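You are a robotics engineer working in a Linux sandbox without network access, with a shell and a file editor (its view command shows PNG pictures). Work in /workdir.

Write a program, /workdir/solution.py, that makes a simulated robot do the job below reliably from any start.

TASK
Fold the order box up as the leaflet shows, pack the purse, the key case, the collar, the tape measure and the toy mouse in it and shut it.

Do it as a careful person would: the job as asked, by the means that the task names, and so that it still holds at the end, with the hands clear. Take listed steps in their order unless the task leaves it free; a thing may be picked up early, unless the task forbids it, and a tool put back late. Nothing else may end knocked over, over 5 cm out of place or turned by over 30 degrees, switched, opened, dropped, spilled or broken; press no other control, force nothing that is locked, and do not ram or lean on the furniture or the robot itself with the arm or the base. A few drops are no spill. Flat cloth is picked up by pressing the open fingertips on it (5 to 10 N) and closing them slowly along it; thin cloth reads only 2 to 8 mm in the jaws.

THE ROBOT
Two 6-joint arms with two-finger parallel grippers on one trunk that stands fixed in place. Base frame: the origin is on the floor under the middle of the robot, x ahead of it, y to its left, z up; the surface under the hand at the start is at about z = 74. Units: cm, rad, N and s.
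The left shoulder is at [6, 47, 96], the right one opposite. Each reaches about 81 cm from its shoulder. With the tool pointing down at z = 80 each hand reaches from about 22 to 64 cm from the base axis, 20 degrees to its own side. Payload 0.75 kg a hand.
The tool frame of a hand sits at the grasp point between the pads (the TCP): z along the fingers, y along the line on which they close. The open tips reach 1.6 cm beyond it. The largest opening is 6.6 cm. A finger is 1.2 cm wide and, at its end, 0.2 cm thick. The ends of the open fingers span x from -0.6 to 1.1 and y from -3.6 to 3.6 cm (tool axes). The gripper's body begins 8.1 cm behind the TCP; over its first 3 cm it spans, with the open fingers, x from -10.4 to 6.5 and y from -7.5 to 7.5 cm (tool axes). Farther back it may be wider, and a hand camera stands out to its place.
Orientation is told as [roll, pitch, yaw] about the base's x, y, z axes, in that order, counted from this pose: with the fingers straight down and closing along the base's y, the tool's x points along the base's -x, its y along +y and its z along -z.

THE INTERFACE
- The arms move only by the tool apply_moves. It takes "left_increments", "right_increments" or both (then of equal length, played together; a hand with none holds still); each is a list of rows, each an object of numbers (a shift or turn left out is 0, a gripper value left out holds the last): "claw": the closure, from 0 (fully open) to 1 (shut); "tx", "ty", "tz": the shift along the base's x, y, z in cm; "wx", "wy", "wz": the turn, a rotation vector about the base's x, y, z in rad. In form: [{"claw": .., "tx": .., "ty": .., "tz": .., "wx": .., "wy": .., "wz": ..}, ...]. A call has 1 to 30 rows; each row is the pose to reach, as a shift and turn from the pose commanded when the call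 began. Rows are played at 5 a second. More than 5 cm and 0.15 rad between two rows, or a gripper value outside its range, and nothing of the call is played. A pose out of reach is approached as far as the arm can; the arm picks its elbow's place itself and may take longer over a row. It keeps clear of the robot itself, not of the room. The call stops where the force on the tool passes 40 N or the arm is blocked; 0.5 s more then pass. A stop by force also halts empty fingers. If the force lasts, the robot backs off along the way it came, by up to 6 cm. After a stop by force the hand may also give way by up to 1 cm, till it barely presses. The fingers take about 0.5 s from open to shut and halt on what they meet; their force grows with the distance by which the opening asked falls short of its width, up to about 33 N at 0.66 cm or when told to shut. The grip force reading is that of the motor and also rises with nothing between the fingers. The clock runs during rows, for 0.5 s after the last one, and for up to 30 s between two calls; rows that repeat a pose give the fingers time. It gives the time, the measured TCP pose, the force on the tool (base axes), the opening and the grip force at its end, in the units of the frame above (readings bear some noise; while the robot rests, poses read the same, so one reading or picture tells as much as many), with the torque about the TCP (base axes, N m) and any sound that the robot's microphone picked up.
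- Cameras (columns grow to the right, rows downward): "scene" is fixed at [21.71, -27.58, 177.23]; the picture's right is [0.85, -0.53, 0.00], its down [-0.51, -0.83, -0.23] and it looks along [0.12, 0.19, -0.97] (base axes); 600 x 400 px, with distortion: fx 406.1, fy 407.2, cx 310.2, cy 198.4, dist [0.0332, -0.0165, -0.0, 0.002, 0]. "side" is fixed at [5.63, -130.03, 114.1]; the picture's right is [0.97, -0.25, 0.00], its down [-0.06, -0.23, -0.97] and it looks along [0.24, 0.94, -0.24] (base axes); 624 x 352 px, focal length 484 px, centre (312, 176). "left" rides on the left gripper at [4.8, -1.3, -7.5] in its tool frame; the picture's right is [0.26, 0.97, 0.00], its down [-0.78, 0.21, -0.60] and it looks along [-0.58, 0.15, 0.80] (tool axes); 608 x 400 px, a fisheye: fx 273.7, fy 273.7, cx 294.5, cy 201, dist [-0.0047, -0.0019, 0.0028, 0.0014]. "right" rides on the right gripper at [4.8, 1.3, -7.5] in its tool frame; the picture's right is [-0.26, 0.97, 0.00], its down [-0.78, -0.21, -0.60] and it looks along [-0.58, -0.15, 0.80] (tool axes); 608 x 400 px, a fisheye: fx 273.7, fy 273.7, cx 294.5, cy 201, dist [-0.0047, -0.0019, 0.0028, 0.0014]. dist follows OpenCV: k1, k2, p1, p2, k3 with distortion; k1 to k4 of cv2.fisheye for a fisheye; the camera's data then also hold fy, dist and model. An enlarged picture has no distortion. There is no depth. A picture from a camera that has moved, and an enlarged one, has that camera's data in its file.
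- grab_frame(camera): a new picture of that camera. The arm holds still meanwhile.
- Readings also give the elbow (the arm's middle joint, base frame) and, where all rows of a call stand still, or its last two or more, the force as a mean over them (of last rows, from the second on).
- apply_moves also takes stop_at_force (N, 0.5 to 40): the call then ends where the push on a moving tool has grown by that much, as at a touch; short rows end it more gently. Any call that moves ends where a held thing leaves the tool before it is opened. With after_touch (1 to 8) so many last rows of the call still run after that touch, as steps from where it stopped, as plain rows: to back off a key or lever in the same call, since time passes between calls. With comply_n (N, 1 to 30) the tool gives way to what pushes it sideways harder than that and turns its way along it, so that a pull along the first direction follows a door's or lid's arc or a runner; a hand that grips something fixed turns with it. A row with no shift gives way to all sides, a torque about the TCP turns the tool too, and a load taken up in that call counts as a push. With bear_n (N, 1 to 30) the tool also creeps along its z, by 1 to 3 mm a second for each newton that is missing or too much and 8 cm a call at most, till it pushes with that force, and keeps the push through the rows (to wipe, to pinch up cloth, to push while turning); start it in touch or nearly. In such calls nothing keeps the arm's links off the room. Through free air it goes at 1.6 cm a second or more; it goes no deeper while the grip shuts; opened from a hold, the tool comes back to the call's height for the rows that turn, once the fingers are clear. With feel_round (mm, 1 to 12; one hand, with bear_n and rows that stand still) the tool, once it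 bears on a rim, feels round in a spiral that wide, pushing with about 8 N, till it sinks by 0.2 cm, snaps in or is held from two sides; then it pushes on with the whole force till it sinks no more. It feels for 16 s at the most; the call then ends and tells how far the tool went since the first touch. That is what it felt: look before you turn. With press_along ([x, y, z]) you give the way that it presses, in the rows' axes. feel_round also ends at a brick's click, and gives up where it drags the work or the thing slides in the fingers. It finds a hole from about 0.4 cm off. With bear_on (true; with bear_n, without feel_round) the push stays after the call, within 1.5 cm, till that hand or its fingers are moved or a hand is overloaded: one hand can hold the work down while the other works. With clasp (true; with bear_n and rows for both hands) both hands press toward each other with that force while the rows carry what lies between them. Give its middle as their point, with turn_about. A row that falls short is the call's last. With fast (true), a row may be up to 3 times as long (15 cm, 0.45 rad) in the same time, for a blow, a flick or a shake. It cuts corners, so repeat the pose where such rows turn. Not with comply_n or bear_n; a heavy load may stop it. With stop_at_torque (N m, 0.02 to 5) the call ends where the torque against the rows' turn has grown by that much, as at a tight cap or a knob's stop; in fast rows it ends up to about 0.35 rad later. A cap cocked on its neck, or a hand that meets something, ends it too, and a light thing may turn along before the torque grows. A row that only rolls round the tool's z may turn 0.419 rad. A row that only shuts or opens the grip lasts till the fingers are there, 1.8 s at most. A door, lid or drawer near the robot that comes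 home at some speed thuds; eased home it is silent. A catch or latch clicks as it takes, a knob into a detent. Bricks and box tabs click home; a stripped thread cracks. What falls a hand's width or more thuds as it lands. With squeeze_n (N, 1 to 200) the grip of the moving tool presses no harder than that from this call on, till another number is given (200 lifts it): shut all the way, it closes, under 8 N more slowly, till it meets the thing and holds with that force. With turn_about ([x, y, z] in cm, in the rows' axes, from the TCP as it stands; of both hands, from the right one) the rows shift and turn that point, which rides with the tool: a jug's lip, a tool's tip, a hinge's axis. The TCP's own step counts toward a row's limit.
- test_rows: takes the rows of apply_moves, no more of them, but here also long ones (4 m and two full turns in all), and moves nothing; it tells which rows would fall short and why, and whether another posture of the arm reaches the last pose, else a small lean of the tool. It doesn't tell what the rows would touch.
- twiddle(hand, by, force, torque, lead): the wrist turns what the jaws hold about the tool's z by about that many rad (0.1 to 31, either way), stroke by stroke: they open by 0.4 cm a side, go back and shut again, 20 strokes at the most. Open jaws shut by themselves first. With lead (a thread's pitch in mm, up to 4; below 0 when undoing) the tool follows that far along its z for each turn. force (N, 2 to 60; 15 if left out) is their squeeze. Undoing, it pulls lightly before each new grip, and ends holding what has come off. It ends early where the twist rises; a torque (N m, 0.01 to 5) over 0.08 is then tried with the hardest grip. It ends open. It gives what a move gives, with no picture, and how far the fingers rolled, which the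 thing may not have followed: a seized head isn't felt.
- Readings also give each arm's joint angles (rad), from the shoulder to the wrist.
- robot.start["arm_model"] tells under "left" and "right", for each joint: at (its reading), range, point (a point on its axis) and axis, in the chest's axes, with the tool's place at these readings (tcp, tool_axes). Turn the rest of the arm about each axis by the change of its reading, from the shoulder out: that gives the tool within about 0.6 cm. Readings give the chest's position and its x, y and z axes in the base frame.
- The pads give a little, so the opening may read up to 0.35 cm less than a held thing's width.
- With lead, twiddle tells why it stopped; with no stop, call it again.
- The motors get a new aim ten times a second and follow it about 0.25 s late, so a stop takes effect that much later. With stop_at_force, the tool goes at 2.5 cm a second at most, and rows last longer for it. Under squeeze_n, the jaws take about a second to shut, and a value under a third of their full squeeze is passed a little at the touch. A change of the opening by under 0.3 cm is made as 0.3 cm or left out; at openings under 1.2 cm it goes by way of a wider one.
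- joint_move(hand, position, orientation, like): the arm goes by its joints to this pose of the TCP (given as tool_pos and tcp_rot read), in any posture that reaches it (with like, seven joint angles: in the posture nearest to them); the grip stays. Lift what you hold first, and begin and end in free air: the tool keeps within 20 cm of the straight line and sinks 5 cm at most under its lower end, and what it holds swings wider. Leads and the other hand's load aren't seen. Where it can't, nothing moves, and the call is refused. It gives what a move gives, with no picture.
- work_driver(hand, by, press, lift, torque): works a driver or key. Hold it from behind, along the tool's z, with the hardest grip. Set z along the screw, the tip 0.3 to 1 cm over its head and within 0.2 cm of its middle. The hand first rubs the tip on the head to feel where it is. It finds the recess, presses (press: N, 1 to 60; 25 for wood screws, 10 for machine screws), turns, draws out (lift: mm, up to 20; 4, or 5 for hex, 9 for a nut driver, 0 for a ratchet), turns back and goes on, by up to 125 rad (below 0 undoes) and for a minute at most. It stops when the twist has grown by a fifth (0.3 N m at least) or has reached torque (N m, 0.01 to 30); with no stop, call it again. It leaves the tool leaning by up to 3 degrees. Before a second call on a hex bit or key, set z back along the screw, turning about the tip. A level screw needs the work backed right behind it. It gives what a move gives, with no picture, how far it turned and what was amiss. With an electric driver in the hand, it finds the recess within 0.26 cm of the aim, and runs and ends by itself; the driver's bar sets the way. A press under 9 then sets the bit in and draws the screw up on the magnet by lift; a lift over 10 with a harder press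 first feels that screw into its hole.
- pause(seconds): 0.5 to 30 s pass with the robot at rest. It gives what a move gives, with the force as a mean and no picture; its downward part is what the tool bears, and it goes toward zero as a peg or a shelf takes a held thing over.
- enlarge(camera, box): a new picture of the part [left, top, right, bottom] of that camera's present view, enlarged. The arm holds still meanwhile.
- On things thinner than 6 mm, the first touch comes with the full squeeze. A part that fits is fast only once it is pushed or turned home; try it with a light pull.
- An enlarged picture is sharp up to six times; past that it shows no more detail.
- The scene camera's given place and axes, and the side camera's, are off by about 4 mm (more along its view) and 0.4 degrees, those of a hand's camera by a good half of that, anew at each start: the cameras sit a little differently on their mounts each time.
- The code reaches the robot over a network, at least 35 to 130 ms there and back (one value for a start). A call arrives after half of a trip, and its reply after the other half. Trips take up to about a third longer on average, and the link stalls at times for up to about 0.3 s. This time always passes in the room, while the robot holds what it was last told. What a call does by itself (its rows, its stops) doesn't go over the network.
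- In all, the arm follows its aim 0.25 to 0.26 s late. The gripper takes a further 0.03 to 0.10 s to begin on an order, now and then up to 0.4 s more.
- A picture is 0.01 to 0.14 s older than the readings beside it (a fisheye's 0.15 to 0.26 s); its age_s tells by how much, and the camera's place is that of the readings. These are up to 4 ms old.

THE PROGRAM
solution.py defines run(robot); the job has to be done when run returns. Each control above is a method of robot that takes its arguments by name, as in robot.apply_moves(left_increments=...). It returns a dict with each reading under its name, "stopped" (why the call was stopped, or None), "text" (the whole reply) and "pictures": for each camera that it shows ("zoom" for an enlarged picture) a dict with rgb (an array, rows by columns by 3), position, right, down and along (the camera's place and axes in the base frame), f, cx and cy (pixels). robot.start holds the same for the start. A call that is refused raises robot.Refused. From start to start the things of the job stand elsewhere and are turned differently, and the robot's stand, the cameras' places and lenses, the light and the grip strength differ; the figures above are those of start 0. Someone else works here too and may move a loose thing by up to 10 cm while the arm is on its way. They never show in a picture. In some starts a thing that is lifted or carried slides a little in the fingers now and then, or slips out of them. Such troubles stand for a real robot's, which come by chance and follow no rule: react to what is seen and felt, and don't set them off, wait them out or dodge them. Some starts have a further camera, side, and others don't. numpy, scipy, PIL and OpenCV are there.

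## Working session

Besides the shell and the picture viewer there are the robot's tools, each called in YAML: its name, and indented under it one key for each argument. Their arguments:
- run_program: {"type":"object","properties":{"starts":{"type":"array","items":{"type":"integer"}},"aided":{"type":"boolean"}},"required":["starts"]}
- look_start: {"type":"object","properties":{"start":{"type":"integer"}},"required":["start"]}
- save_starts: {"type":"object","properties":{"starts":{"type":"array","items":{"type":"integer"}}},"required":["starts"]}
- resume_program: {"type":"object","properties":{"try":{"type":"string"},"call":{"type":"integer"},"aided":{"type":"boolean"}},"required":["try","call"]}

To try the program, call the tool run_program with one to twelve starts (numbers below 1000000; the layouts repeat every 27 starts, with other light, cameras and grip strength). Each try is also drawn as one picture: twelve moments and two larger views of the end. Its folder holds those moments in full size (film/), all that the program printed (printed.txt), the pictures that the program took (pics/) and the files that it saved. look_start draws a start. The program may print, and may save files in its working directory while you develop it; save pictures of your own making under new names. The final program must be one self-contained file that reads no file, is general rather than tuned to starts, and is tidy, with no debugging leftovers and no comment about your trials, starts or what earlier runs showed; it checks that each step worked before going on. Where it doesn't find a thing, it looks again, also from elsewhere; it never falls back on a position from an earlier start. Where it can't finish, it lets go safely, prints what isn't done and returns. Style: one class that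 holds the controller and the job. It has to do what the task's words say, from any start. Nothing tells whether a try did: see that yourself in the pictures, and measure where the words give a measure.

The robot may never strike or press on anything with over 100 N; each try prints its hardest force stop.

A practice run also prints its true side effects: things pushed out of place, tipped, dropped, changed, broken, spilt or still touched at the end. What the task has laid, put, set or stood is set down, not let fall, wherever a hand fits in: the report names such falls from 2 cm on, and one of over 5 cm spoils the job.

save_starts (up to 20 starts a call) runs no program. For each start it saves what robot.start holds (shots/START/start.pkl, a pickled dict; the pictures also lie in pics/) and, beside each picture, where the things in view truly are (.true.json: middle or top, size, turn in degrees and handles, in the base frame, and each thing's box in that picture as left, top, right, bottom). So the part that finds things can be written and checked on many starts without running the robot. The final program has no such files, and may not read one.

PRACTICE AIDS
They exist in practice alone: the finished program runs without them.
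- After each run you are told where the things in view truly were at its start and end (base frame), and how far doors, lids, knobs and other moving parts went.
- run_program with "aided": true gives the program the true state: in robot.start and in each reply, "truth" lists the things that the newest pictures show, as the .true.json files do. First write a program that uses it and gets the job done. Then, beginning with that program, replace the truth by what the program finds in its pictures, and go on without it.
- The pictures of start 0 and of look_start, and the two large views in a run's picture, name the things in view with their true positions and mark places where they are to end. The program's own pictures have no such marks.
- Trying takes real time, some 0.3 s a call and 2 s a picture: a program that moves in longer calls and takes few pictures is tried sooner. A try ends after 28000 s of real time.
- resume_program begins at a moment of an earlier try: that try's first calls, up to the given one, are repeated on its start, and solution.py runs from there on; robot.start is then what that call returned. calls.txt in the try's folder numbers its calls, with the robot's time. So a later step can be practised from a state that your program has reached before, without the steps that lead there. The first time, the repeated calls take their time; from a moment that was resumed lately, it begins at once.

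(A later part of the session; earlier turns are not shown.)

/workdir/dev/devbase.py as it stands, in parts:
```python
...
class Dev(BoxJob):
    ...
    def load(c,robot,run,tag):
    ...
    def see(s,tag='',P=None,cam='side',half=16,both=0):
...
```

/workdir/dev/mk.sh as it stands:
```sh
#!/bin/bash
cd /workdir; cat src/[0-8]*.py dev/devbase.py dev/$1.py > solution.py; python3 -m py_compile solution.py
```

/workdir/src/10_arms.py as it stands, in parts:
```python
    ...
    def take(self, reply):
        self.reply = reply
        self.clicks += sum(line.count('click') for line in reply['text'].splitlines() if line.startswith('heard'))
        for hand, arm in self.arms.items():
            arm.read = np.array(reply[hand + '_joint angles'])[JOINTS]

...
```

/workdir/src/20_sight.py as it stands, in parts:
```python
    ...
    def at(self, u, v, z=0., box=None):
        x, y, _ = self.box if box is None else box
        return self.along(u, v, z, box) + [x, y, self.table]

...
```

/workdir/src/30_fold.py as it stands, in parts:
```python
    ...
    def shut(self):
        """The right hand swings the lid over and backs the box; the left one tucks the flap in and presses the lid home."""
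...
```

```bash
cd /workdir; cat src/25_goods.py; cat dev/lib.py; cat dev/mont.py
```

```text
    # ---------------------------------------------------------------- the goods

    def off_box(self):
        """How far each point of the plan is from the box."""
        mask = self.silhouette([(corners[:, 1::-1] - [-75, 10]) * 2 for corners in self.panels()], plan(2).shape)
        return ndimage.distance_transform_edt(1 - mask) / 2

    def map_table(self):
        """Notes how high things stand about the table, and finds the goods; the hands are parked."""
        cam, grid = self.overhead(), plan(2)
        self.balance(cam)
        tint, light = self.tints(cam, grid)
        share = np.clip((tint - WOOD) @ (MAT - WOOD) / ((MAT - WOOD) ** 2).sum(), 0, 1)
        foreign = np.linalg.norm(tint - WOOD - share[..., None] * (MAT - WOOD), axis=-1) > .12
        spotted = contrast(tint, light, 11) > .09
        bare = self.off_box() > 1.3
        bulky = ndimage.binary_opening(foreign & bare, np.ones((12, 12)))
        leaflets = ndimage.binary_opening(ndimage.median_filter(foreign, 7) & bare & (grid[..., 0] > 52), np.ones((17, 5)))
        self.heights = np.maximum(4.2 * bulky, np.minimum(27, np.maximum.accumulate(leaflets, 0).cumsum(0)))
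        self.heights[grid[..., 0] < 18] = 12
        self.leaflet = grid[leaflets & (np.abs(grid[..., 1] + 17) < 25), 0].min(initial=99)
        self.mat = ndimage.median_filter(share, 11) > .5
        self.find(*GOODS)
        for x, y, _ in self.goods.values():
            bare &= np.linalg.norm(grid - [x, y], axis=-1) > 3.8
        self.heights = np.maximum(self.heights, 2.5 * ndimage.binary_opening((foreign | spotted) & bare, np.ones((2, 2))))

    @staticmethod
    def read_plan(values, points):
        return ndimage.map_coordinates(values, np.moveaxis((points[..., :2] - [10, -75]) * 2, -1, 0),
                                       order=1, mode='nearest')

    def relief(self, name):
        """The heights over the plan of all but this good."""
        grid, heights = plan(2), self.heights.copy()
        for other, (x, y, yaw) in self.goods.items():
            if other != name:
                heights = np.maximum(heights, 2 * (self.outside(other, grid - [x, y], yaw) < .1))
        if self.standing:
            u, v, _ = np.moveaxis(self.local(np.insert(grid, 2, 0, -1)), -1, 0)
            walls = np.abs(np.maximum(np.abs(u) - 9.1, np.abs(v) - 8.2)) < .3
            heights = np.maximum(heights, np.where((np.abs(u) < 9.4) & (-30 < v) & (v < -8.4), -.7 * v - 2, 5.6 * walls))
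        return heights

    @staticmethod
    def outside(name, offsets, yaw):
        """How far these offsets from a good's middle lie outside its outline."""
        good = GOODS[name]
        beyond = np.abs(offsets @ turn(yaw * UP)[:2, :2]) - np.array(good.size) / 2 + good.corner
        return np.linalg.norm(np.maximum(beyond, 0), axis=-1) + np.minimum(beyond.max(-1), 0) - good.corner

    def spot(self, cam, name, middle, reach):
        """Seeks a good in a picture, that far round a point of the plan; True if it was found."""
        good, scale = GOODS[name], 4 if reach > 15 else 8
        grid = plan(scale, np.subtract(middle, reach + 4), np.add(middle, reach + 4))
        tint, light = self.tints(cam, grid, 1.)
        alike = (np.clip(3.5 * (1 - np.linalg.norm(tint - good.colour, axis=-1) / good.spread), 0, 1)
                 * np.clip((contrast(tint, light, 9 * scale + 1) - .06) / .04, 0, 1)
                 * (good.light[0] < light) * (light < good.light[1])).astype(np.float32)
        u, v, _ = np.moveaxis(self.local(np.insert(grid, 2, 0, -1)), -1, 0)
        paper = (np.linalg.norm(tint, axis=-1) < .15) & (light > .35) & ((np.abs(u) > 15.5) | (np.abs(v + 7.5) > 28))
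        wrong = np.maximum(alike, 2 * paper * (name == 'toy mouse')).astype(np.float32)
        core = np.s_[4 * scale:-4 * scale, 4 * scale:-4 * scale]
        offsets, best = plan(scale, (-4, -4), (4.01, 4.01)), (.55, None)
        for yaw in np.radians(np.arange(0, 180 if good.size[0] > good.size[1] else 1, 24 / scale)):
            off = self.outside(name, offsets, yaw)
            inside, ring = (off < 0) & (off > (-.9 if name == 'collar' else -9)), (off > 0) & (off < 1)
            score = (cv2.matchTemplate(alike, (inside / inside.sum()).astype(np.float32), cv2.TM_CCORR)
                     - cv2.matchTemplate(wrong, (ring / ring.sum()).astype(np.float32), cv2.TM_CCORR))
            self.last=np.maximum(score,self.last) if yaw else score; self.lastgrid=grid[core]
            if score.max() > best[0]:
                best = score.max(), np.r_[grid[core].reshape(-1, 2)[score.argmax()], yaw]
        self.score = best[0]
        if best[1] is not None:
            self.goods[name] = best[1]
        return best[1] is not None

    def find(self, *names):
        """Finds goods anywhere on the table: from above, and failing that with the left hand's camera."""
        def pictures():
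            for x, y, radius in ((34, 12, 20), (58, 12, 20), (46, -10, 22), (46, 32, 22), (46, 0, 45)):
                yield self.overhead(np.array([x, y, self.table]), radius)
            for x, y in ((58, 18), (44, 8), (36, 22), (48, 34), (48, -2), (34, -5)):
                point = np.array([x, y, self.table + 15])
                self.fly('left', point, self.leaning('left', point, 25), OPEN, rest=2)
                yield self.snap('left')

        for cam in pictures():
            names = [name for name in names if not self.spot(cam, name, (47, 5), 36)]
            if not names:
                return
        raise Trouble(f'the {" and the ".join(names)} is not to be seen')

    def approach(self, hands, name, point, closings, height=.9, like=None):
        """The best way for a hand to be round a good at a point: clear of other things and within reach.

        closings are (direction, the good's width that way, cost); like is a lean to keep near to.
        """
        heights, ways = ndimage.maximum_filter(self.relief(name), 3), []
        for (yaw, width, cost), lean, tilt, flip in itertools.product(
                closings, (0, 8, -8, 16, -16, 23, -23, 29, -29, 34, -34, 39, -39), (0, 7, -7), (0, np.pi)):
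            tool = turn((yaw + flip - np.pi / 2) * UP) @ turn([np.radians(tilt), 0, 0]) @ turn([0, np.radians(lean), 0]) @ HOME
            opening = min(OPEN, width + (2 if like is None else 1))
            low = .3 + .6 * abs(tool[2, 0]) + width / 2 * abs(tool[2, 1])
            tip = np.r_[point[:2], self.table + height] + tool[:, 2] * (.9 - low) / -tool[2, 2]
            hull = tip + (np.r_[FINGERS + np.sign(FINGERS) * [0, opening / 2, 0], BODY] - TIP) @ tool.T
            room = self.read_plan(heights, hull)
            clash = np.max(np.where(room > .5, room + .6, 0) + self.table - hull[:, 2], initial=0)
            clash += np.max(self.table + 2.2 - hull[len(FINGERS):, 2], initial=0)
            cost += abs(lean) + 3 * abs(tilt) + 25 * clash + (0 if like is None else 1.2 * abs(lean - like))
            for hand in hands:
                swing = np.linalg.norm(rotvec(tool @ self.arms[hand].goal[1].T))
                ways.append(SimpleNamespace(hand=hand, tip=tip, tool=tool, yaw=yaw, width=width, opening=opening, lean=lean,
                                            clash=clash, cost=cost + 2 * swing + 40 * (hand == 'right')))
        for way in sorted(ways, key=lambda way: way.cost):
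            postures = (self.posture(way.hand, way.tip - way.tool @ TIP - way.tool[:, 2] * back, way.tool) for back in (0, 8))
            if all(q is not None and q[2] > .42 and abs(q[5]) < 2.8 for q in postures):
                return way
        raise Trouble(f'no hand reaches the {name} at {np.round(point[:2])}')

    def pick(self, name):
        """Takes hold of a good, looking at it once more from close above; gives the way it is held."""
        length, width = GOODS[name].size
        for _ in range(4):
            was = self.goods[name]
            if name in ('purse', 'key case'):
                closings = [(was[2] + np.pi / 2, width, 0), (was[2], length, 8 if name == 'purse' else 45)]
            else:
                closings = [(was[2] + np.pi / 2 + off, np.hypot(width * np.cos(off), length * np.sin(off)),
                             12 * (length - width) * abs(off)) for off in np.radians(range(-90, 90, 15))]
            way = self.approach(HANDS, name, was, closings)
            self.park(HANDS[way.hand == 'left'])
            self.fly(way.hand, way.tip - 8.5 * way.tool[:, 2], way.tool, OPEN, rest=2)
            if not self.spot(self.snap(way.hand), name, was[:2], 12):
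                raise Trouble(f'the {name} has gone')
            shift, swing = np.r_[self.goods[name][:2] - was[:2], 0], (self.goods[name][2] - was[2] + np.pi / 2) % np.pi - np.pi / 2
            print('  pick',name,way.hand,'lean',way.lean,'w',round(way.width,1),'clash',round(way.clash,1),'shift',shift[:2],round(np.degrees(swing)),'score',round(self.score,2))
            if np.linalg.norm(shift) < .8 and abs(swing) < .3:
                break
        else:
            raise Trouble(f'the {name} does not keep its place')
        way.tip = way.tip + shift
        self.move(way.hand, (way.tip - 3 * way.tool[:, 2], None, way.opening), step=2)
        self.move(way.hand, way.tip, step=.8, rest=1)
        way.width, expected = self.grip(way.hand, 0, 14), way.width
        print('  width',way.width)
        if not min(expected, width) - .9 < way.width < expected + .8:
            raise Trouble(f'the {name} is not in the fingers')
        return way

    def set_down(self, name, held, point, closings):
        """Carries a held good to a point, no higher than need be, sets it down and sees that it lies there."""
        hand, heights = held.hand, ndimage.maximum_filter(self.relief(name), 17)
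        way = self.approach([hand], name, point, [(yaw, held.width, 0) for yaw in closings], like=held.lean)
        pitch = abs(np.sin(np.radians(way.lean - held.lean)))
        track = np.linspace(held.tip, way.tip, 30)
        lift = (min(6.5, max(2, self.read_plan(heights, track).max())) + 1 + 2.5 * pitch) * UP
        way.tip = way.tip + (.05 + pitch) * UP
        print('  put',name,np.round(point[:2],1),'lean',way.lean,'clash',round(way.clash,1),'lift',lift[2].round(1))
        self.carrying = True
        self.move(hand, held.tip + lift, step=1.2)
        self.play({hand: self.flight(hand, way.tip + lift, way.tool, step=2.5)})
        self.move(hand, way.tip + 1.2 * UP, step=1.5)
        self.move(hand, (way.tip, None, None, -1.5 * UP), step=.5, rest=1)
        self.carrying = False
        self.grip(hand, min(OPEN, held.width + 1.1), 200, 2)
        self.move(hand, (way.tip - 3 * way.tool[:, 2], None, None, FREE), way.tip - 6 * way.tool[:, 2],
                  (way.tip - 9 * way.tool[:, 2], None, OPEN), rest=2)
        if not self.spot(self.snap(hand), name, point[:2], 6):
            raise Trouble(f'the {name} is not where it was put')
        print('  lies',self.goods[name][:2]-point[:2],'score',round(self.score,2))

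    def free_spot(self, name, hand):
        """A clear place for a good beside the work, or as near to that as the hand reaches."""
        grid = plan(2)
        x, y = np.moveaxis(grid, -1, 0)
        room = ndimage.distance_transform_edt(self.relief(name) < .5) / 2
        far = np.linalg.norm(grid - self.arms[hand].point[1, :2], axis=-1)
        cost = (20 * np.maximum(0, 4.2 - room) + 2 * np.maximum(0, 5.5 - room) + 5 * np.maximum(0, CLEAR_Y + 2.5 - y)
                + .15 * np.linalg.norm(grid - [48, 18], axis=-1) + .5 * np.maximum(0, far - 58)
                + (6 * ndimage.maximum_filter(self.mat, 11) if name == 'collar' else 0))
        if hand == 'left':
            cost += 30 * (self.off_box() < 3.5)
        cost[(far > 64) | (far < 30) | (x < 31)] = np.inf
        return grid[np.unravel_index(cost.argmin(), cost.shape)]

    def bring(self, name, into_box):
        """Sees to it that a good lies in the box, or else out of the way of the folding."""
        def done():
            x, y, yaw = self.goods[name]
            if not into_box:
                return (y > CLEAR_Y or x > CLEAR_X) and self.read_plan(self.off_box(), np.array([[x, y]])) > 2.6
            rim = plan(4, (-3, -3), (3, 3))
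            u, v, _ = self.local(np.insert(rim[self.outside(name, rim, yaw) < 0] + [x, y], 2, 0, -1)).T
            return np.abs(u).max() < 8.1 and -8.2 < v.min() and v.max() < 7

        for _ in range(8):
            if done():
                return
            try:
                held = self.pick(name)
                if into_box and held.hand == 'left' and held.width < 5.2:
                    across = self.box[2] + (0 if name == 'toy mouse' else np.pi / 2)
                    self.set_down(name, held, self.at(*GOODS[name].slot), [across])
                else:
                    self.set_down(name, held, self.free_spot(name, held.hand), np.radians(range(0, 180, 20)))
            except Trouble as trouble:
                print('  TROUBLE',trouble)
                self.let_go()
                self.find(name)
        if not done():
            raise Trouble(f'the {name} is not {"in the box" if into_box else "out of the way"}')

import json,glob,numpy as np,cv2,sys,pickle,os
sys.dont_write_bytecode=True
exec(''.join(open(f).read() for f in sorted(glob.glob('/workdir/src/[0-8]*.py')))+open('/workdir/dev/devbase.py').read())
class Nothing:
    start={}; Refused=RuntimeError
def state(run,tag='a'):
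    return Dev.load(Nothing(),run,tag)
def data(run):
    D=pickle.load(open(f'/workdir/runs/{run}/data.pkl','rb'))
    for k,c in D.items():
        if hasattr(c,'image'): c.image=c.image.astype(np.float32)
    return D
NAMES=('purse','key case','collar','tape measure','toy mouse')
#!/usr/bin/env python3
# mont.py run [cols] [scale] [selection...]  -> dev/v.png
import sys,glob,cv2,numpy as np,os
run=sorted(glob.glob(f'/workdir/runs/*{sys.argv[1]}_*'))[-1] if not os.path.isdir(sys.argv[1]) else sys.argv[1]
cols=int(sys.argv[2]); sc=float(sys.argv[3])
fs=[f for f in sorted(glob.glob(run+'/pics/*.png'),key=lambda f:int(os.path.basename(f).split('_')[0])) if not os.path.basename(f).startswith('000')]
sel=sys.argv[4:]
if sel:
    out=[]
    for s in sel:
        if ':' in s:
            a=[int(x) if x else None for x in s.split(':')]; out+=fs[slice(*a)]
        elif s.lstrip('-').isdigit(): out.append(fs[int(s)])
        else: out+=sorted(glob.glob(run+'/'+s))
    fs=out
W,H=int(610*sc),int(400*sc); ims=[]
for f in fs:
    im=cv2.imread(f); k=min(W/im.shape[1],H/im.shape[0]); im=cv2.resize(im,None,fx=k,fy=k,interpolation=cv2.INTER_AREA)
    t=np.zeros((H,W,3),np.uint8); t[:im.shape[0],:im.shape[1]]=im[:H,:W]
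    cv2.putText(t,os.path.basename(f)[:-4],(3,14),0,0.45,(0,0,255),1); ims.append(t)
while len(ims)%cols: ims.append(np.zeros((H,W,3),np.uint8))
cv2.imwrite('/workdir/dev/v.png',np.vstack([np.hstack(ims[i:i+cols]) for i in range(0,len(ims),cols)]))
print(run,len(fs))
```

```bash
cd /workdir; cut -c1-170 runs/081_start0/log.txt | grep -v '^SAVED j'; ls runs/081_start0 | head -80 | tr '\n' ' '
```

```text
== prepare
look 5 t6 [ 33.68 -15.9  -20.06] err [0. 0.] -0.1 q162/246
look 21 t37 [ 34.4  -14.83 -19.94] err [0.72 1.07] 0.1 q251/251
SAVED prepare call 37 t 65.2
== clear_room
  pick tape measure left lean 0 w 4.1 clash 0.0 shift [-0.25 -0.12] 0 score 0.95
  width 3.96
  put tape measure [48. 20.] lean 0 clash 0.0 lift 3.0
  lies [0.25 0.12] score 0.93
  pick key case left lean -8 w 3.0 clash 0.0 shift [ 0.   -0.25] 6 score 0.82
  width 2.94
  put key case [50. 31.] lean -8 clash 0.0 lift 3.5
  lies [-0.12  0.25] score 0.82
  pick collar left lean 0 w 4.0 clash 0.0 shift [ 0.   -0.12] 0 score 0.9
  width 4.09
  put collar [31.  19.5] lean 0 clash 0.0 lift 3.0
  lies [ 0.   -0.25] score 0.88
  pick purse left lean 0 w 4.2 clash 0.0 shift [ 0.12 -0.12] 0 score 0.89
  width 4.12
  put purse [35.5 32.5] lean 0 clash 0.0 lift 5.2
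  lies [-0.12  0.  ] score 0.88
look 87 t155 [ 34.14 -14.7  -20.26] err [0.46 1.2 ] -0.3 q250/250
SAVED clear_room call 87 t 155.1
== start_creases
look 94 t174 [ 33.87 -15.77   1.04] err [0.49 1.24] 0.0 q305/305
look 101 t191 [ 34.68 -15.82   1.39] err [0.51 1.28] 0.4 q324/324
look 108 t208 [ 35.12 -15.68   2.96] err [0.54 1.22] -0.0 q335/335
look 115 t224 [ 35.74 -15.26   4.52] err [0.56 1.25] -0.5 q341/341
  crack 1 [0.6  6.17 6.14 5.31 5.21] g 3.1 F 10.0 dt 17
look 137 t265 [ 35.86 -18.1    5.56] err [0.58 1.2 ] -0.4 q324/324 IW11?/11
JUDGE 1 inner wall est [7] true [10.8]
look 144 t284 [ 46.13 -13.48   3.63] err [0.56 1.23] -0.4 q347/347
look 151 t301 [ 45.58 -13.07   1.24] err [0.5  1.23] 0.2 q347/347
  crack 1 [1.5  6.2  6.11 6.07 5.45] g 6.5 F 26.0 dt 16
look 170 t337 [ 46.78 -13.21   0.58] err [0.6  1.29] -0.4 q347/347 NW14?/14
JUDGE 2 near wall est [11] true [13.5]
look 177 t354 [ 45.2  -13.03   0.39] err [0.52 1.27] 0.4 q344/344
  crack 1 [2.1  5.78 5.68 5.54 4.52] g 5.2 F 24.0 dt 17
look 194 t388 [ 46.52 -13.04   2.3 ] err [0.54 1.26] 0.3 q348/348 NWg13/13
JUDGE 3 near wing est [14] true [13.2]
look 201 t406 [ 41.08 -13.07   1.75] err [0.5  1.23] -0.3 q348/348
  crack 1 [1.2  6.24 6.14 5.35 5.25] g 2.4 F 13.0 dt 16
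look 221 t444 [ 38.38 -13.34   1.61] err [0.5  1.26] -0.4 q332/332 FW13?/12
JUDGE 4 far wall est [10] true [12.7]
look 228 t460 [ 40.95 -13.14   0.48] err [0.57 1.26] 0.5 q344/344
  crack 1 [0.9  5.71 5.64 4.62 4.29] g 0.0 F 9.0 dt 16
look 249 t498 [ 39.54 -12.91  -3.16] err [0.46 1.19] -0.2 q335/335 FWg6?/10
JUDGE 5 far wing est [7] true [6.1]
look 256 t515 [40.51 -8.52 -1.08] err [0.53 1.28] -0.1 q342/342
  crack 1 [1.2  5.68 5.61 5.54 4.49] g 5.6 F 19.0 dt 16
look 276 t550 [40.71 -6.73 -1.29] err [0.53 1.27] -0.3 q347/347 F11/12
JUDGE 6 flap est [12] true [11.3]
SAVED start_creases call 276 t 550.3
== raise_sides
look 283 t566 [40.81 -8.37 -0.36] err [0.53 1.24] -0.4 q345/345
  tip angle 149 r 4.3 push 4.0
look 295 t612 [40.85 -8.39 -0.09] err [0.47 1.21] -0.1 q322/343 NW88/83 NFE-11/0 NBE-11/0
JUDGE 7 near wall est [91] true [88.2]
  tip angle 145 r 4.3 push 5.0
look 304 t650 [40.78 -8.42 -0.23] err [0.5  1.18] -0.2 q286/311 FW89/90 FFE-12/-0 FBE-12/-0
JUDGE 8 far wall est [88] true [88.9]
SAVED raise_sides call 304 t 650.4
== turn_ears
look 313 t678 [40.72 -8.42 -0.47] err [0.54 1.29] 0.5 q310/345 FBE88/88
JUDGE 9 far back ear est [2] true [88.1]
look 322 t705 [40.67 -8.4  -0.1 ] err [0.39 1.2 ] -0.1 q324/359 NBE88/88
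JUDGE 10 near back ear est [88] true [88.4]
look 336 t747 [40.56 -8.37 -0.49] err [0.38 1.23] 0.5 q259/290 FW87/87 NFE88/88
JUDGE 11 near front ear est [90] true [88.3]
look 345 t774 [40.48 -8.38 -0.25] err [0.4  1.22] 0.7 q256/286 FFE87/88
JUDGE 12 far front ear est [2] true [87.4]
SAVED turn_ears call 345 t 774.4
== lock_front
NOTE 354 ['stopped in row 12 (left hand): the held thing left the tool; the commanded pose is now the measured one']
NOTE 364 ['heard: click, click']
look 368 t834 [40.58 -8.38 -0.89] err [0.41 1.22] 0.1 q325/338 IW91/92 WT88/88 FW90/88 FW89/90 FFE90?/84
JUDGE 13 front wall est [90, 88, 92] true [89.5, 88.0, 91.2]
  clicks 2
SAVED lock_front call 368 t 834.0
== ready_lid
look 378 t861 [39.41  3.95  0.41] err [0.43 1.26] 0.4 q344/375
  tip angle 161 r 3.5 push 3.0
look 390 t895 [39.15  4.22  1.36] err [0.47 1.22] 0.4 q259/296 NWg93/95
JUDGE 14 near wing est [96] true [92.8]
  tip angle 165 r 3.5 push 4.0
look 399 t919 [39.13  4.24  1.05] err [0.45 1.25] 0.0 q264/296 FWg96/98
JUDGE 15 far wing est [95] true [95.9]
  tip angle 121 r 3.5 push 4.0
look 408 t941 [39.07  4.54  1.13] err [0.39 1.55] 0.1 q269/291 F68/66
JUDGE 16 flap est [65] true [68.5]
SAVED ready_lid call 410 t 948.0
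== raise_back
look 424 t982 [38.91  4.68  0.72] err [0.43 1.48] -0.3 q322/346 BW66?/19 L6?/0 NWg102?/93
JUDGE 17 back wall est [19] true [None]
look 432 t1011 [38.82  4.63  0.59] err [0.44 1.43] -0.4 q256/288 BW90?/33 L15?/0
JUDGE 18 back wall est [33] true [None]
SAVED raise_back call 432 t 1010.6
== pack
look 435 t1018 [38.69  4.83  0.7 ] err [0.41 1.44] -0.3 q358/394
  pick toy mouse left lean 0 w 2.5 clash 0.0 shift [-0.25  0.  ] 0 score 0.88
  width 2.57
  put toy mouse [38.7  4.8] lean 0 clash 0.0 lift 6.6
  lies [0.12 0.  ] score 0.77
  pick key case left lean 0 w 3.0 clash 0.0 shift [ 0.   -0.12] 0 score 0.83
  width 2.94
  put key case [43.3  1.5] lean 0 clash 0.5 lift 6.6
  lies [-0.5  -0.25] score 0.83
  pick purse left lean 0 w 4.2 clash 0.0 shift [0. 0.] 0 score 0.88
  width 4.12
  put purse [34.1  1.6] lean 0 clash 0.0 lift 6.6
  lies [0.25 0.  ] score 0.85
  pick tape measure left lean 0 w 4.1 clash 0.0 shift [0. 0.] 0 score 0.93
  width 3.96
  put tape measure [42.9  7.9] lean 0 clash 0.0 lift 6.6
  lies [-0.25  0.38] score 0.94
  pick collar left lean 0 w 4.0 clash 0.0 shift [-0.12  0.25] 0 score 0.88
  width 4.09
  put collar [34.3  7.8] lean 0 clash 0.0 lift 6.6
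  lies [-0.12  0.12] score 0.88
look 497 t1132 [38.75  5.26  1.29] err [0.47 1.46] 0.3 q349/385 BW33?/31
SAVED pack call 497 t 1132.0
== close
look 521 t1195 [38.97  4.75  1.95] err [ 0.8  -1.75] -0.1 q120/136 BW47?/90 L27?/90 F76?/90 NWg93?/93
JUDGE 19 back wall est [78, 6, 68] true [None, None, None]
look 524 t1195 [38.79  1.97  2.04] err [ 0.61 -4.53] 0.0 q347/367
look 548 t1260 [38.79  2.41  2.07] err [ 0.61 -4.08] 0.1 q240/256 BW43?/79
JUDGE 20 back wall est [90, 0, 68] true [None, None, None]
look 549 t1260 [38.79  2.42  2.  ] err [ 0.62 -4.08] -0.0 q115/130
look 573 t1325 [38.8   2.61  2.11] err [ 0.62 -3.89] 0.1 q239/254
JUDGE 21 back wall est [90, 0, 68] true [None, None, None]
look 574 t1325 [38.8   2.61  2.03] err [ 0.62 -3.88] 0.0 q110/129
FAILED close the lid does not shut
calls.txt film film.png jd_01.pkl jd_02.pkl jd_03.pkl jd_04.pkl jd_05.pkl jd_06.pkl jd_07.pkl jd_08.pkl jd_09.pkl jd_10.pkl jd_11.pkl jd_12.pkl jd_13.pkl jd_14.pkl jd_15.pkl jd_16.pkl jd_17.pkl jd_18.pkl jd_19.pkl jd_20.pkl jd_21.pkl log.txt pics printed.txt solution.py st_clear_room.pkl st_j1.pkl st_j10.pkl st_j11.pkl st_j12.pkl st_j13.pkl st_j14.pkl st_j15.pkl st_j16.pkl st_j17.pkl st_j18.pkl st_j19.pkl st_j2.pkl st_j20.pkl st_j21.pkl st_j3.pkl st_j4.pkl st_j5.pkl st_j6.pkl st_j7.pkl st_j8.pkl st_j9.pkl st_lock_front.pkl st_pack.pkl st_prepare.pkl st_raise_back.pkl st_raise_sides.pkl st_ready_lid.pkl st_start_creases.pkl st_turn_ears.pkl 
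```

```bash
cd /workdir; cat > dev/x9.py <<'E'
def run(robot):
    j=Dev.load(robot,'081_start0','pack'); j.take(robot.start); j.verbose=1; j.only=('lid','back wall')
    j.see('start',j.at(0,-5,6),half=18,both=1)
    j.shut()
    j.see('end',j.at(0,-5,6),half=18,both=1)
E
dev/mk.sh x9; for s in 24 8 16 25 3 4 2 15 11 0 19 21; do echo "== $s"; grep -A2 '^  crack' runs/081_start$s/log.txt | grep -v '^look\|^--' | sed 's/JUDGE [0-9]* //' | paste - - | cut -c1-150; done
```

```text
== 24
  crack 1 [0.6  6.1  6.06 5.32 5.24] g 3.1 F 10.0 dt 16	inner wall est [11] true [10.4]
  crack 1 [1.5  6.2  6.16 6.1  5.33] g 6.5 F 25.0 dt 16	near wall est [14] true [13.7]
  crack 1 [1.5  5.83 5.78 5.75 4.26] g 0.0 F 14.0 dt 16	near wing est [6] true [7.6]
  crack 1 [0.9  6.24 5.81 5.31 5.2 ] g 3.1 F 14.0 dt 16	far wall est [9] true [12.2]
  crack 1 [1.2  5.72 5.67 4.6  4.24] g 0.1 F 7.0 dt 16	far wing est [8] true [8.3]
  crack 1 [1.5  5.69 5.64 5.61 4.27] g 0.0 F 17.0 dt 16	flap est [0] true [0.9]
  crack 1 [1.8  5.69 5.59 5.35 4.44] g 7.8 F 20.0 dt 16	flap est [11] true [10.7]
== 8
  crack 1 [1.2  6.13 6.1  5.17 5.12] g 0.1 F 12.0 dt 17	inner wall est [8] true [12.0]
  crack 1 [1.8  6.24 6.19 6.15 5.54] g 8.8 F 27.0 dt 16	near wall est [13] true [14.5]
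  crack 1 [-0.    5.82  5.44  4.24  4.02] g 0.0 F 27.0 dt 17	near wing est [0] true [0.4]
  crack 1 [-0.6   5.67  4.72  4.46  4.24] g 0.1 F 27.0 dt 12	near wing est [0] true [0.5]
  crack 1 [-0.6   5.7   4.9   4.51  4.14] g 0.0 F 25.0 dt 16	near wing est [2] true [0.5]
  crack 1 [-0.3   5.74  4.96  4.3   4.06] g 0.0 F 27.0 dt 17	near wing est [0] true [0.4]
  crack 1 [-0.3   5.8   4.69  4.24  3.99] g 0.1 F 27.0 dt 13	near wing est [1] true [0.4]
== 16
  crack 1 [1.2  6.12 6.08 5.15 5.11] g 0.1 F 13.0 dt 16	inner wall est [10] true [12.1]
  crack 1 [1.5  6.16 6.12 6.08 5.54] g 7.9 F 26.0 dt 16	near wall est [13] true [14.0]
  crack 1 [1.8  5.54 5.5  5.46 4.64] g 9.5 F 27.0 dt 16	near wing est [18] true [14.8]
  crack 1 [1.2  6.24 6.2  5.3  5.23] g 3.3 F 14.0 dt 16	far wall est [13] true [12.6]
  crack 1 [1.2  5.73 5.69 4.52 4.49] g 8.6 F 12.0 dt 16	far wing est [13] true [11.2]
  crack 1 [1.8  5.73 5.69 5.69 4.64] g 8.8 F 24.0 dt 16	flap est [17] true [12.4]
== 25
  crack 0 [0.6  6.1  6.1  6.07 5.25] g 4.8 F 15.0 dt 20	inner wall est [7] true [11.0]
  crack 0 [1.5  6.18 6.14 5.51 5.4 ] g 5.7 F 29.0 dt 18	near wall est [15] true [13.9]
  crack 0 [-0.3   5.77  4.74  4.48  4.18] g 0.0 F 28.0 dt 11	near wing est [1] true [0.8]
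  crack 0 [-0.3   5.7   4.66  4.44  4.18] g 0.0 F 26.0 dt 11	near wing est [1] true [1.0]
  crack 0 [-0.    5.62  4.66  4.37  4.07] g 0.2 F 29.0 dt 11	near wing est [0] true [0.5]
  crack 0 [-0.    5.88  4.66  4.4   4.14] g 0.0 F 25.0 dt 11	near wing est [0] true [0.5]
  crack 0 [-0.3   5.77  4.7   4.44  4.18] g 0.1 F 26.0 dt 11	near wing est [0] true [0.5]
== 3
  crack 1 [0.9  6.15 6.11 6.1  5.15] g 5.2 F 14.0 dt 17	inner wall est [11] true [9.8]
  crack 1 [1.2  6.22 6.19 6.17 5.4 ] g 7.6 F 26.0 dt 16	near wall est [12] true [13.8]
  crack 1 [-0.3   5.82  4.58  4.23  4.06] g 0.0 F 27.0 dt 12	near wing est [1] true [0.6]
  crack 1 [1.8  5.68 5.47 5.38 4.61] g 6.6 F 24.0 dt 16	near wing est [13] true [14.0]
  crack 1 [0.9  6.23 6.13 5.38 5.27] g 3.4 F 15.0 dt 16	far wall est [10] true [12.8]
  crack 1 [0.9  5.81 5.78 4.59 4.21] g 0.0 F 10.0 dt 16	far wing est [0] true [0.2]
  crack 1 [0.9  5.7  5.65 4.48 4.24] g 0.0 F 8.0 dt 16	far wing est [4] true [4.8]
  crack 1 [1.2  5.83 5.74 4.54 4.45] g 4.5 F 8.0 dt 16	far wing est [14] true [14.8]
  crack 1 [1.5  5.72 5.68 4.65 4.11] g 0.0 F 22.0 dt 17	flap est [1] true [3.1]
  crack 1 [1.8  5.69 5.57 5.44 4.45] g 6.0 F 18.0 dt 16	flap est [11] true [13.7]
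== 4
  crack 0 [1.2  6.13 6.1  5.99 5.26] g 3.7 F 14.0 dt 20	inner wall est [14] true [10.6]
  crack 0 [1.2  6.22 6.17 5.59 5.46] g 7.7 F 29.0 dt 20	near wall est [11] true [14.0]
  crack 0 [1.5  5.7  5.66 4.79 4.66] g 5.9 F 30.0 dt 20	near wing est [13] true [14.3]
  crack 0 [0.9  6.24 6.22 6.03 5.33] g 4.3 F 16.0 dt 20	far wall est [13] true [12.8]
  crack 0 [0.9  5.68 5.66 5.6  4.4 ] g 0.1 F 7.0 dt 19	far wing est [1] true [0.3]
  crack 0 [1.2  5.74 5.7  5.6  4.34] g 0.0 F 10.0 dt 19	far wing est [3] true [0.5]
  crack 0 [0.9  5.73 5.7  5.6  4.4 ] g 0.1 F 10.0 dt 19	far wing est [2] true [0.4]
  crack 0 [0.9  5.73 5.68 5.49 4.42] g 0.1 F 9.0 dt 19	far wing est [2] true [0.4]
  crack 0 [1.2  5.74 5.7  5.5  4.42] g 6.1 F 11.0 dt 19	far wing est [13] true [10.5]
  crack 0 [1.2  5.67 5.64 5.61 4.4 ] g 3.4 F 22.0 dt 19	flap est [14] true [11.3]
== 2
  crack 1 [1.5  6.16 6.1  5.88 5.24] g 8.9 F 12.0 dt 17	inner wall est [12] true [11.2]
  crack 1 [1.5  6.27 6.22 6.16 5.43] g 7.4 F 28.0 dt 16	near wall est [13] true [14.2]
  crack 1 [1.5  5.66 5.6  5.57 4.68] g 9.0 F 27.0 dt 17	near wing est [16] true [14.4]
  crack 1 [0.9  6.22 6.16 5.43 5.24] g 3.8 F 13.0 dt 16	far wall est [15] true [12.7]
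  crack 1 [0.9  5.74 5.71 4.56 4.23] g 0.0 F 11.0 dt 16	far wing est [2] true [1.4]
  crack 1 [1.2  5.74 5.68 4.45 4.28] g 0.0 F 9.0 dt 16	far wing est [3] true [0.4]
  crack 1 [1.2  5.74 5.71 4.48 4.48] g 3.4 F 10.0 dt 16	far wing est [15] true [11.5]
  crack 1 [1.5  5.74 5.68 5.66 4.62] g 6.8 F 22.0 dt 16	flap est [13] true [11.7]
== 15
  crack 1 [1.2  6.13 6.08 5.35 5.26] g 1.6 F 13.0 dt 16	inner wall est [12] true [11.0]
  crack 1 [1.5  6.2  6.16 6.1  5.5 ] g 8.3 F 25.0 dt 16	near wall est [14] true [14.2]
  crack 1 [1.8  5.67 5.52 5.46 4.62] g 7.0 F 25.0 dt 16	near wing est [15] true [14.3]
  crack 1 [1.2  6.24 6.1  5.4  5.27] g 4.1 F 13.0 dt 16	far wall est [11] true [12.8]
  crack 1 [1.2  5.81 5.72 4.6  4.49] g 5.2 F 10.0 dt 16	far wing est [11] true [11.2]
  crack 1 [2.1  5.67 5.55 5.18 4.64] g 7.7 F 24.0 dt 16	flap est [13] true [12.3]
== 11
  crack 1 [1.2  6.14 5.92 5.16 5.12] g 1.1 F 15.0 dt 17	inner wall est [12] true [12.0]
  crack 1 [1.5  6.2  6.16 6.14 5.5 ] g 8.0 F 28.0 dt 16	near wall est [15] true [14.3]
  crack 1 [2.1  5.64 5.6  5.44 4.7 ] g 8.0 F 27.0 dt 16	near wing est [16] true [15.3]
  crack 1 [0.6  6.28 6.24 5.28 5.2 ] g 3.6 F 16.0 dt 16	far wall est [10] true [12.6]
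  crack 1 [0.6  5.82 5.78 4.56 4.26] g 0.0 F 11.0 dt 16	far wing est [3] true [3.7]
  crack 1 [0.9  5.74 5.7  4.56 4.46] g 4.9 F 10.0 dt 16	far wing est [17] true [14.4]
  crack 1 [1.5  5.7  5.66 5.64 4.62] g 6.7 F 23.0 dt 16	flap est [10] true [12.0]
== 0
  crack 1 [0.6  6.17 6.14 5.31 5.21] g 3.1 F 10.0 dt 17	inner wall est [7] true [10.8]
  crack 1 [1.5  6.2  6.11 6.07 5.45] g 6.5 F 26.0 dt 16	near wall est [11] true [13.5]
  crack 1 [2.1  5.78 5.68 5.54 4.52] g 5.2 F 24.0 dt 17	near wing est [14] true [13.2]
  crack 1 [1.2  6.24 6.14 5.35 5.25] g 2.4 F 13.0 dt 16	far wall est [10] true [12.7]
  crack 1 [0.9  5.71 5.64 4.62 4.29] g 0.0 F 9.0 dt 16	far wing est [7] true [6.1]
  crack 1 [1.2  5.68 5.61 5.54 4.49] g 5.6 F 19.0 dt 16	flap est [12] true [11.3]
== 19
== 21
  crack 0 [0.9  6.14 6.09 5.92 5.06] g 0.2 F 14.0 dt 21	inner wall est [3] true [11.1]
  crack 0 [1.5  6.21 6.17 5.46 5.32] g 3.1 F 26.0 dt 16	near wall est [9] true [13.5]
  crack 0 [1.5  5.76 5.73 4.74 4.62] g 7.0 F 31.0 dt 20	near wing est [11] true [14.3]
  crack 0 [0.9  6.33 6.3  6.14 5.28] g 3.6 F 14.0 dt 21	far wall est [7] true [12.8]
  crack 0 [1.2  5.74 5.7  5.5  4.49] g 4.3 F 9.0 dt 20	far wing est [10] true [11.0]
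  crack 0 [1.2  5.72 5.67 5.64 4.13] g 0.0 F 18.0 dt 20	flap est [8] true [10.8]
```

resume_program:
  try: "081_start0"
  call: 497
  aided: true

```text
start 0: the program ran to its end; ended at 1192 s after 37 calls; force stops 0; side effects: none; picture: runs/082_start0/film.png
truly, at the start (base frame, cm): order box middle [34.2, -14.9, 74.1], turned 160.0 degrees; purse middle [45.5, 7.7, 74.9], turned -47.0 degrees; order box inside top [34.1, -15.1, 74.2], turned 160.0 degrees; key case middle [55.5, 11.6, 74.9], turned 132.0 degrees; collar middle [27.6, 8.1, 74.8], turned -20.0 degrees; tape measure middle [31.4, 16.1, 74.8], turned 159.0 degrees; toy mouse middle [38.3, 19.6, 74.9], turned -2.0 degrees; brass e type middle [36.8, 25.0, 75.1], turned -90.0 degrees; brass s type middle [44.8, 25.0, 75.1], turned -90.0 degrees; brass paw type middle [28.8, 25.0, 75.1], turned -90.0 degrees; brass h type middle [28.8, 30.5, 75.1], turned -90.0 degrees; thumb nut middle [28.8, 39.0, 74.8], turned -90.0 degrees; type holder middle [42.8, 44.5, 76.0], turned -90.0 degrees; order box inner wall middle [40.1, 1.0, 74.1], turned to -0.0 degrees (shut 90.0, open 0.0); order box right side middle [23.1, -10.9, 74.1], turned to -0.0 degrees (shut 90.0, open 0.0); end stop middle [28.8, 48.2, 74.7], turned -90.0 degrees
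truly, at the end (base frame, cm): order box middle [38.7, 7.3, 74.1], turned -178.0 degrees; purse middle [34.2, 4.1, 75.1], turned 2.0 degrees; order box inside top [38.8, 7.2, 74.2], turned -178.0 degrees; key case middle [42.7, 4.0, 75.1], turned -178.0 degrees; collar middle [34.0, 10.1, 75.0], turned -23.0 degrees; tape measure middle [42.2, 10.6, 75.0], turned 171.0 degrees; toy mouse middle [38.6, 7.1, 75.1], turned -90.0 degrees; order box wall top middle [38.5, 15.5, 79.5], turned to 87.9 degrees (shut 90.0, open 0.0); order box front wall middle [38.5, 15.8, 76.8], turned to 89.5 degrees (shut 90.0, open 0.0); brass e type middle [36.8, 25.0, 75.1], turned -90.0 degrees; order box inner wall middle [38.5, 15.2, 76.9], turned to 91.3 degrees (shut 90.0, open 0.0); order box left front ear middle [44.7, 15.7, 76.8], turned to 89.6 degrees (shut 90.0, open 0.0); brass s type middle [44.8, 25.0, 75.1], turned -90.0 degrees; order box right front ear middle [32.3, 15.3, 76.8], turned to 89.6 degrees (shut 90.0, open 0.0); brass paw type middle [28.8, 25.0, 75.1], turned -90.0 degrees; brass h type middle [28.8, 30.5, 75.1], turned -90.0 degrees
truly, parts that move: order box inner wall turns from 90 (shut) to 0 (open) degrees: -0 at the start, -0.1 to 106.9 on the way, 91.3 at the end; order box right side turns from 90 (shut) to 0 (open) degrees: -0 at the start, -0 to 148 on the way, 89.1 at the end; order box right front ear turns from 90 (shut) to 0 (open) degrees: -0 at the start, -24.7 to 154.4 on the way, 89.6 at the end; order box lid flap turns from 90 (shut) to 0 (open) degrees: 0 at the start, 0 to 135.6 on the way, 76.8 at the end; order box left lid wing turns from 90 (shut) to 0 (open) degrees: 0 at the start, -0.1 to 163.9 on the way, 95.7 at the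 end; order box lid turns from 90 (shut) to 0 (open) degrees: 0 at the start, -4.4 to 53.5 on the way, 26.4 at the end; order box front wall turns from 90 (shut) to 0 (open) degrees: -0 at the start, -0.2 to 90.5 on the way, 89.5 at the end; order box wall top turns from 90 (shut) to 0 (open) degrees: -0 at the start, -0.2 to 101.2 on the way, 87.9 at the end
start [38.8, 4.8, 74.1] 1 0 LF69 L15? BW33? LLW96? RLW102? 
  over [38.9, 4.8, 74.1] 1 0 LF69 L46 BW33? LLW96 RLW93 A90
  left off [38.9, 4.8, 74.1] 1 0 LF69 L46 BW90 LLW96 RLW93 A91
  taken [38.9, 4.8, 74.1] 1 0 LF71 L53 BW90? LLW96 RLW93 A91
  straddled [38.9, 5.1, 74.1] 1 0 LF129 L32 BW90 LLW96 RLW93 A90
  tuck 60 85 [38.9, 5.1, 74.1] 2 0 LF136 L35 BW90 LLW96 RLW93 A90
 l tip [ 0.04  7.01 11.87] err [0.04 0.07 0.07] F [2.4 0.5 5.5] w 4.95 0.0
  tuck 64 102 [38.8, 7.2, 74.1] 2 0 LF77 L30 BW68 LLW96 RLW93? A68
 l tip [-0.11  6.63 10.23] err [-0.11 -0.1  -0.18] F [ 2.3 -1.6  4.8] w 4.95 0.1
  tuck 69 112 [38.8, 7.2, 74.1] 2 0 LF77? L29 BW68 LLW96? RLW93? A68
 l tip [-0.15  6.69  8.74] err [-0.15 -0.   -0.27] F [-0.5  1.4  4.5] w 4.95 0.2
  tuck 75 112 [38.8, 7.2, 74.1] 2 0 LF77? L29 BW68 LLW96? RLW93? A68
 l tip [-0.09  7.01  7.26] err [-0.09  0.04 -0.15] F [ 0.8 -1.6  5.2] w 4.95 0.0
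  tuck 80.5 106 [38.8, 7.2, 74.1] 2 0 LF77? L29 BW68 LLW96? RLW93? A68
 l tip [-0.02  7.39  5.69] err [-0.02  0.08 -0.22] F [-0.8  0.2  3.3] w 4.95 0.2
  pressed [38.8, 7.2, 74.1] 2 0 LF77? L29 BW68 LLW96? RLW93? A68
 l tip [-0.4   3.07  4.44] err [-0.4   0.57 -1.16] F [ 0.6 -1.8  4.2] w 6.07 0.1
end [38.7, 7.3, 74.1] 2 0 LF77? L26? BW48? LLW96? RLW93?
```

```bash
cd /workdir; ls runs/082_start0/pics | head -60 | tr '\n' ' '; python3 dev/mont.py runs/082_start0 3 0.95 1:12
```

```text
554_zoom.json 554_zoom.png 555_zoom.json 555_zoom.png 556_zoom.json 556_zoom.png 563_zoom.json 563_zoom.png 566_zoom.json 566_zoom.png 569_zoom.json 569_zoom.png 573_zoom.json 573_zoom.png 575_zoom.json 575_zoom.png 577_zoom.json 577_zoom.png 579_zoom.json 579_zoom.png 581_zoom.json 581_zoom.png 583_zoom.json 583_zoom.png 585_zoom.json 585_zoom.png 586_zoom.json 586_zoom.png 590_left.json 590_left.png 591_zoom.json 591_zoom.png 592_zoom.json 592_zoom.png runs/082_start0 11
```

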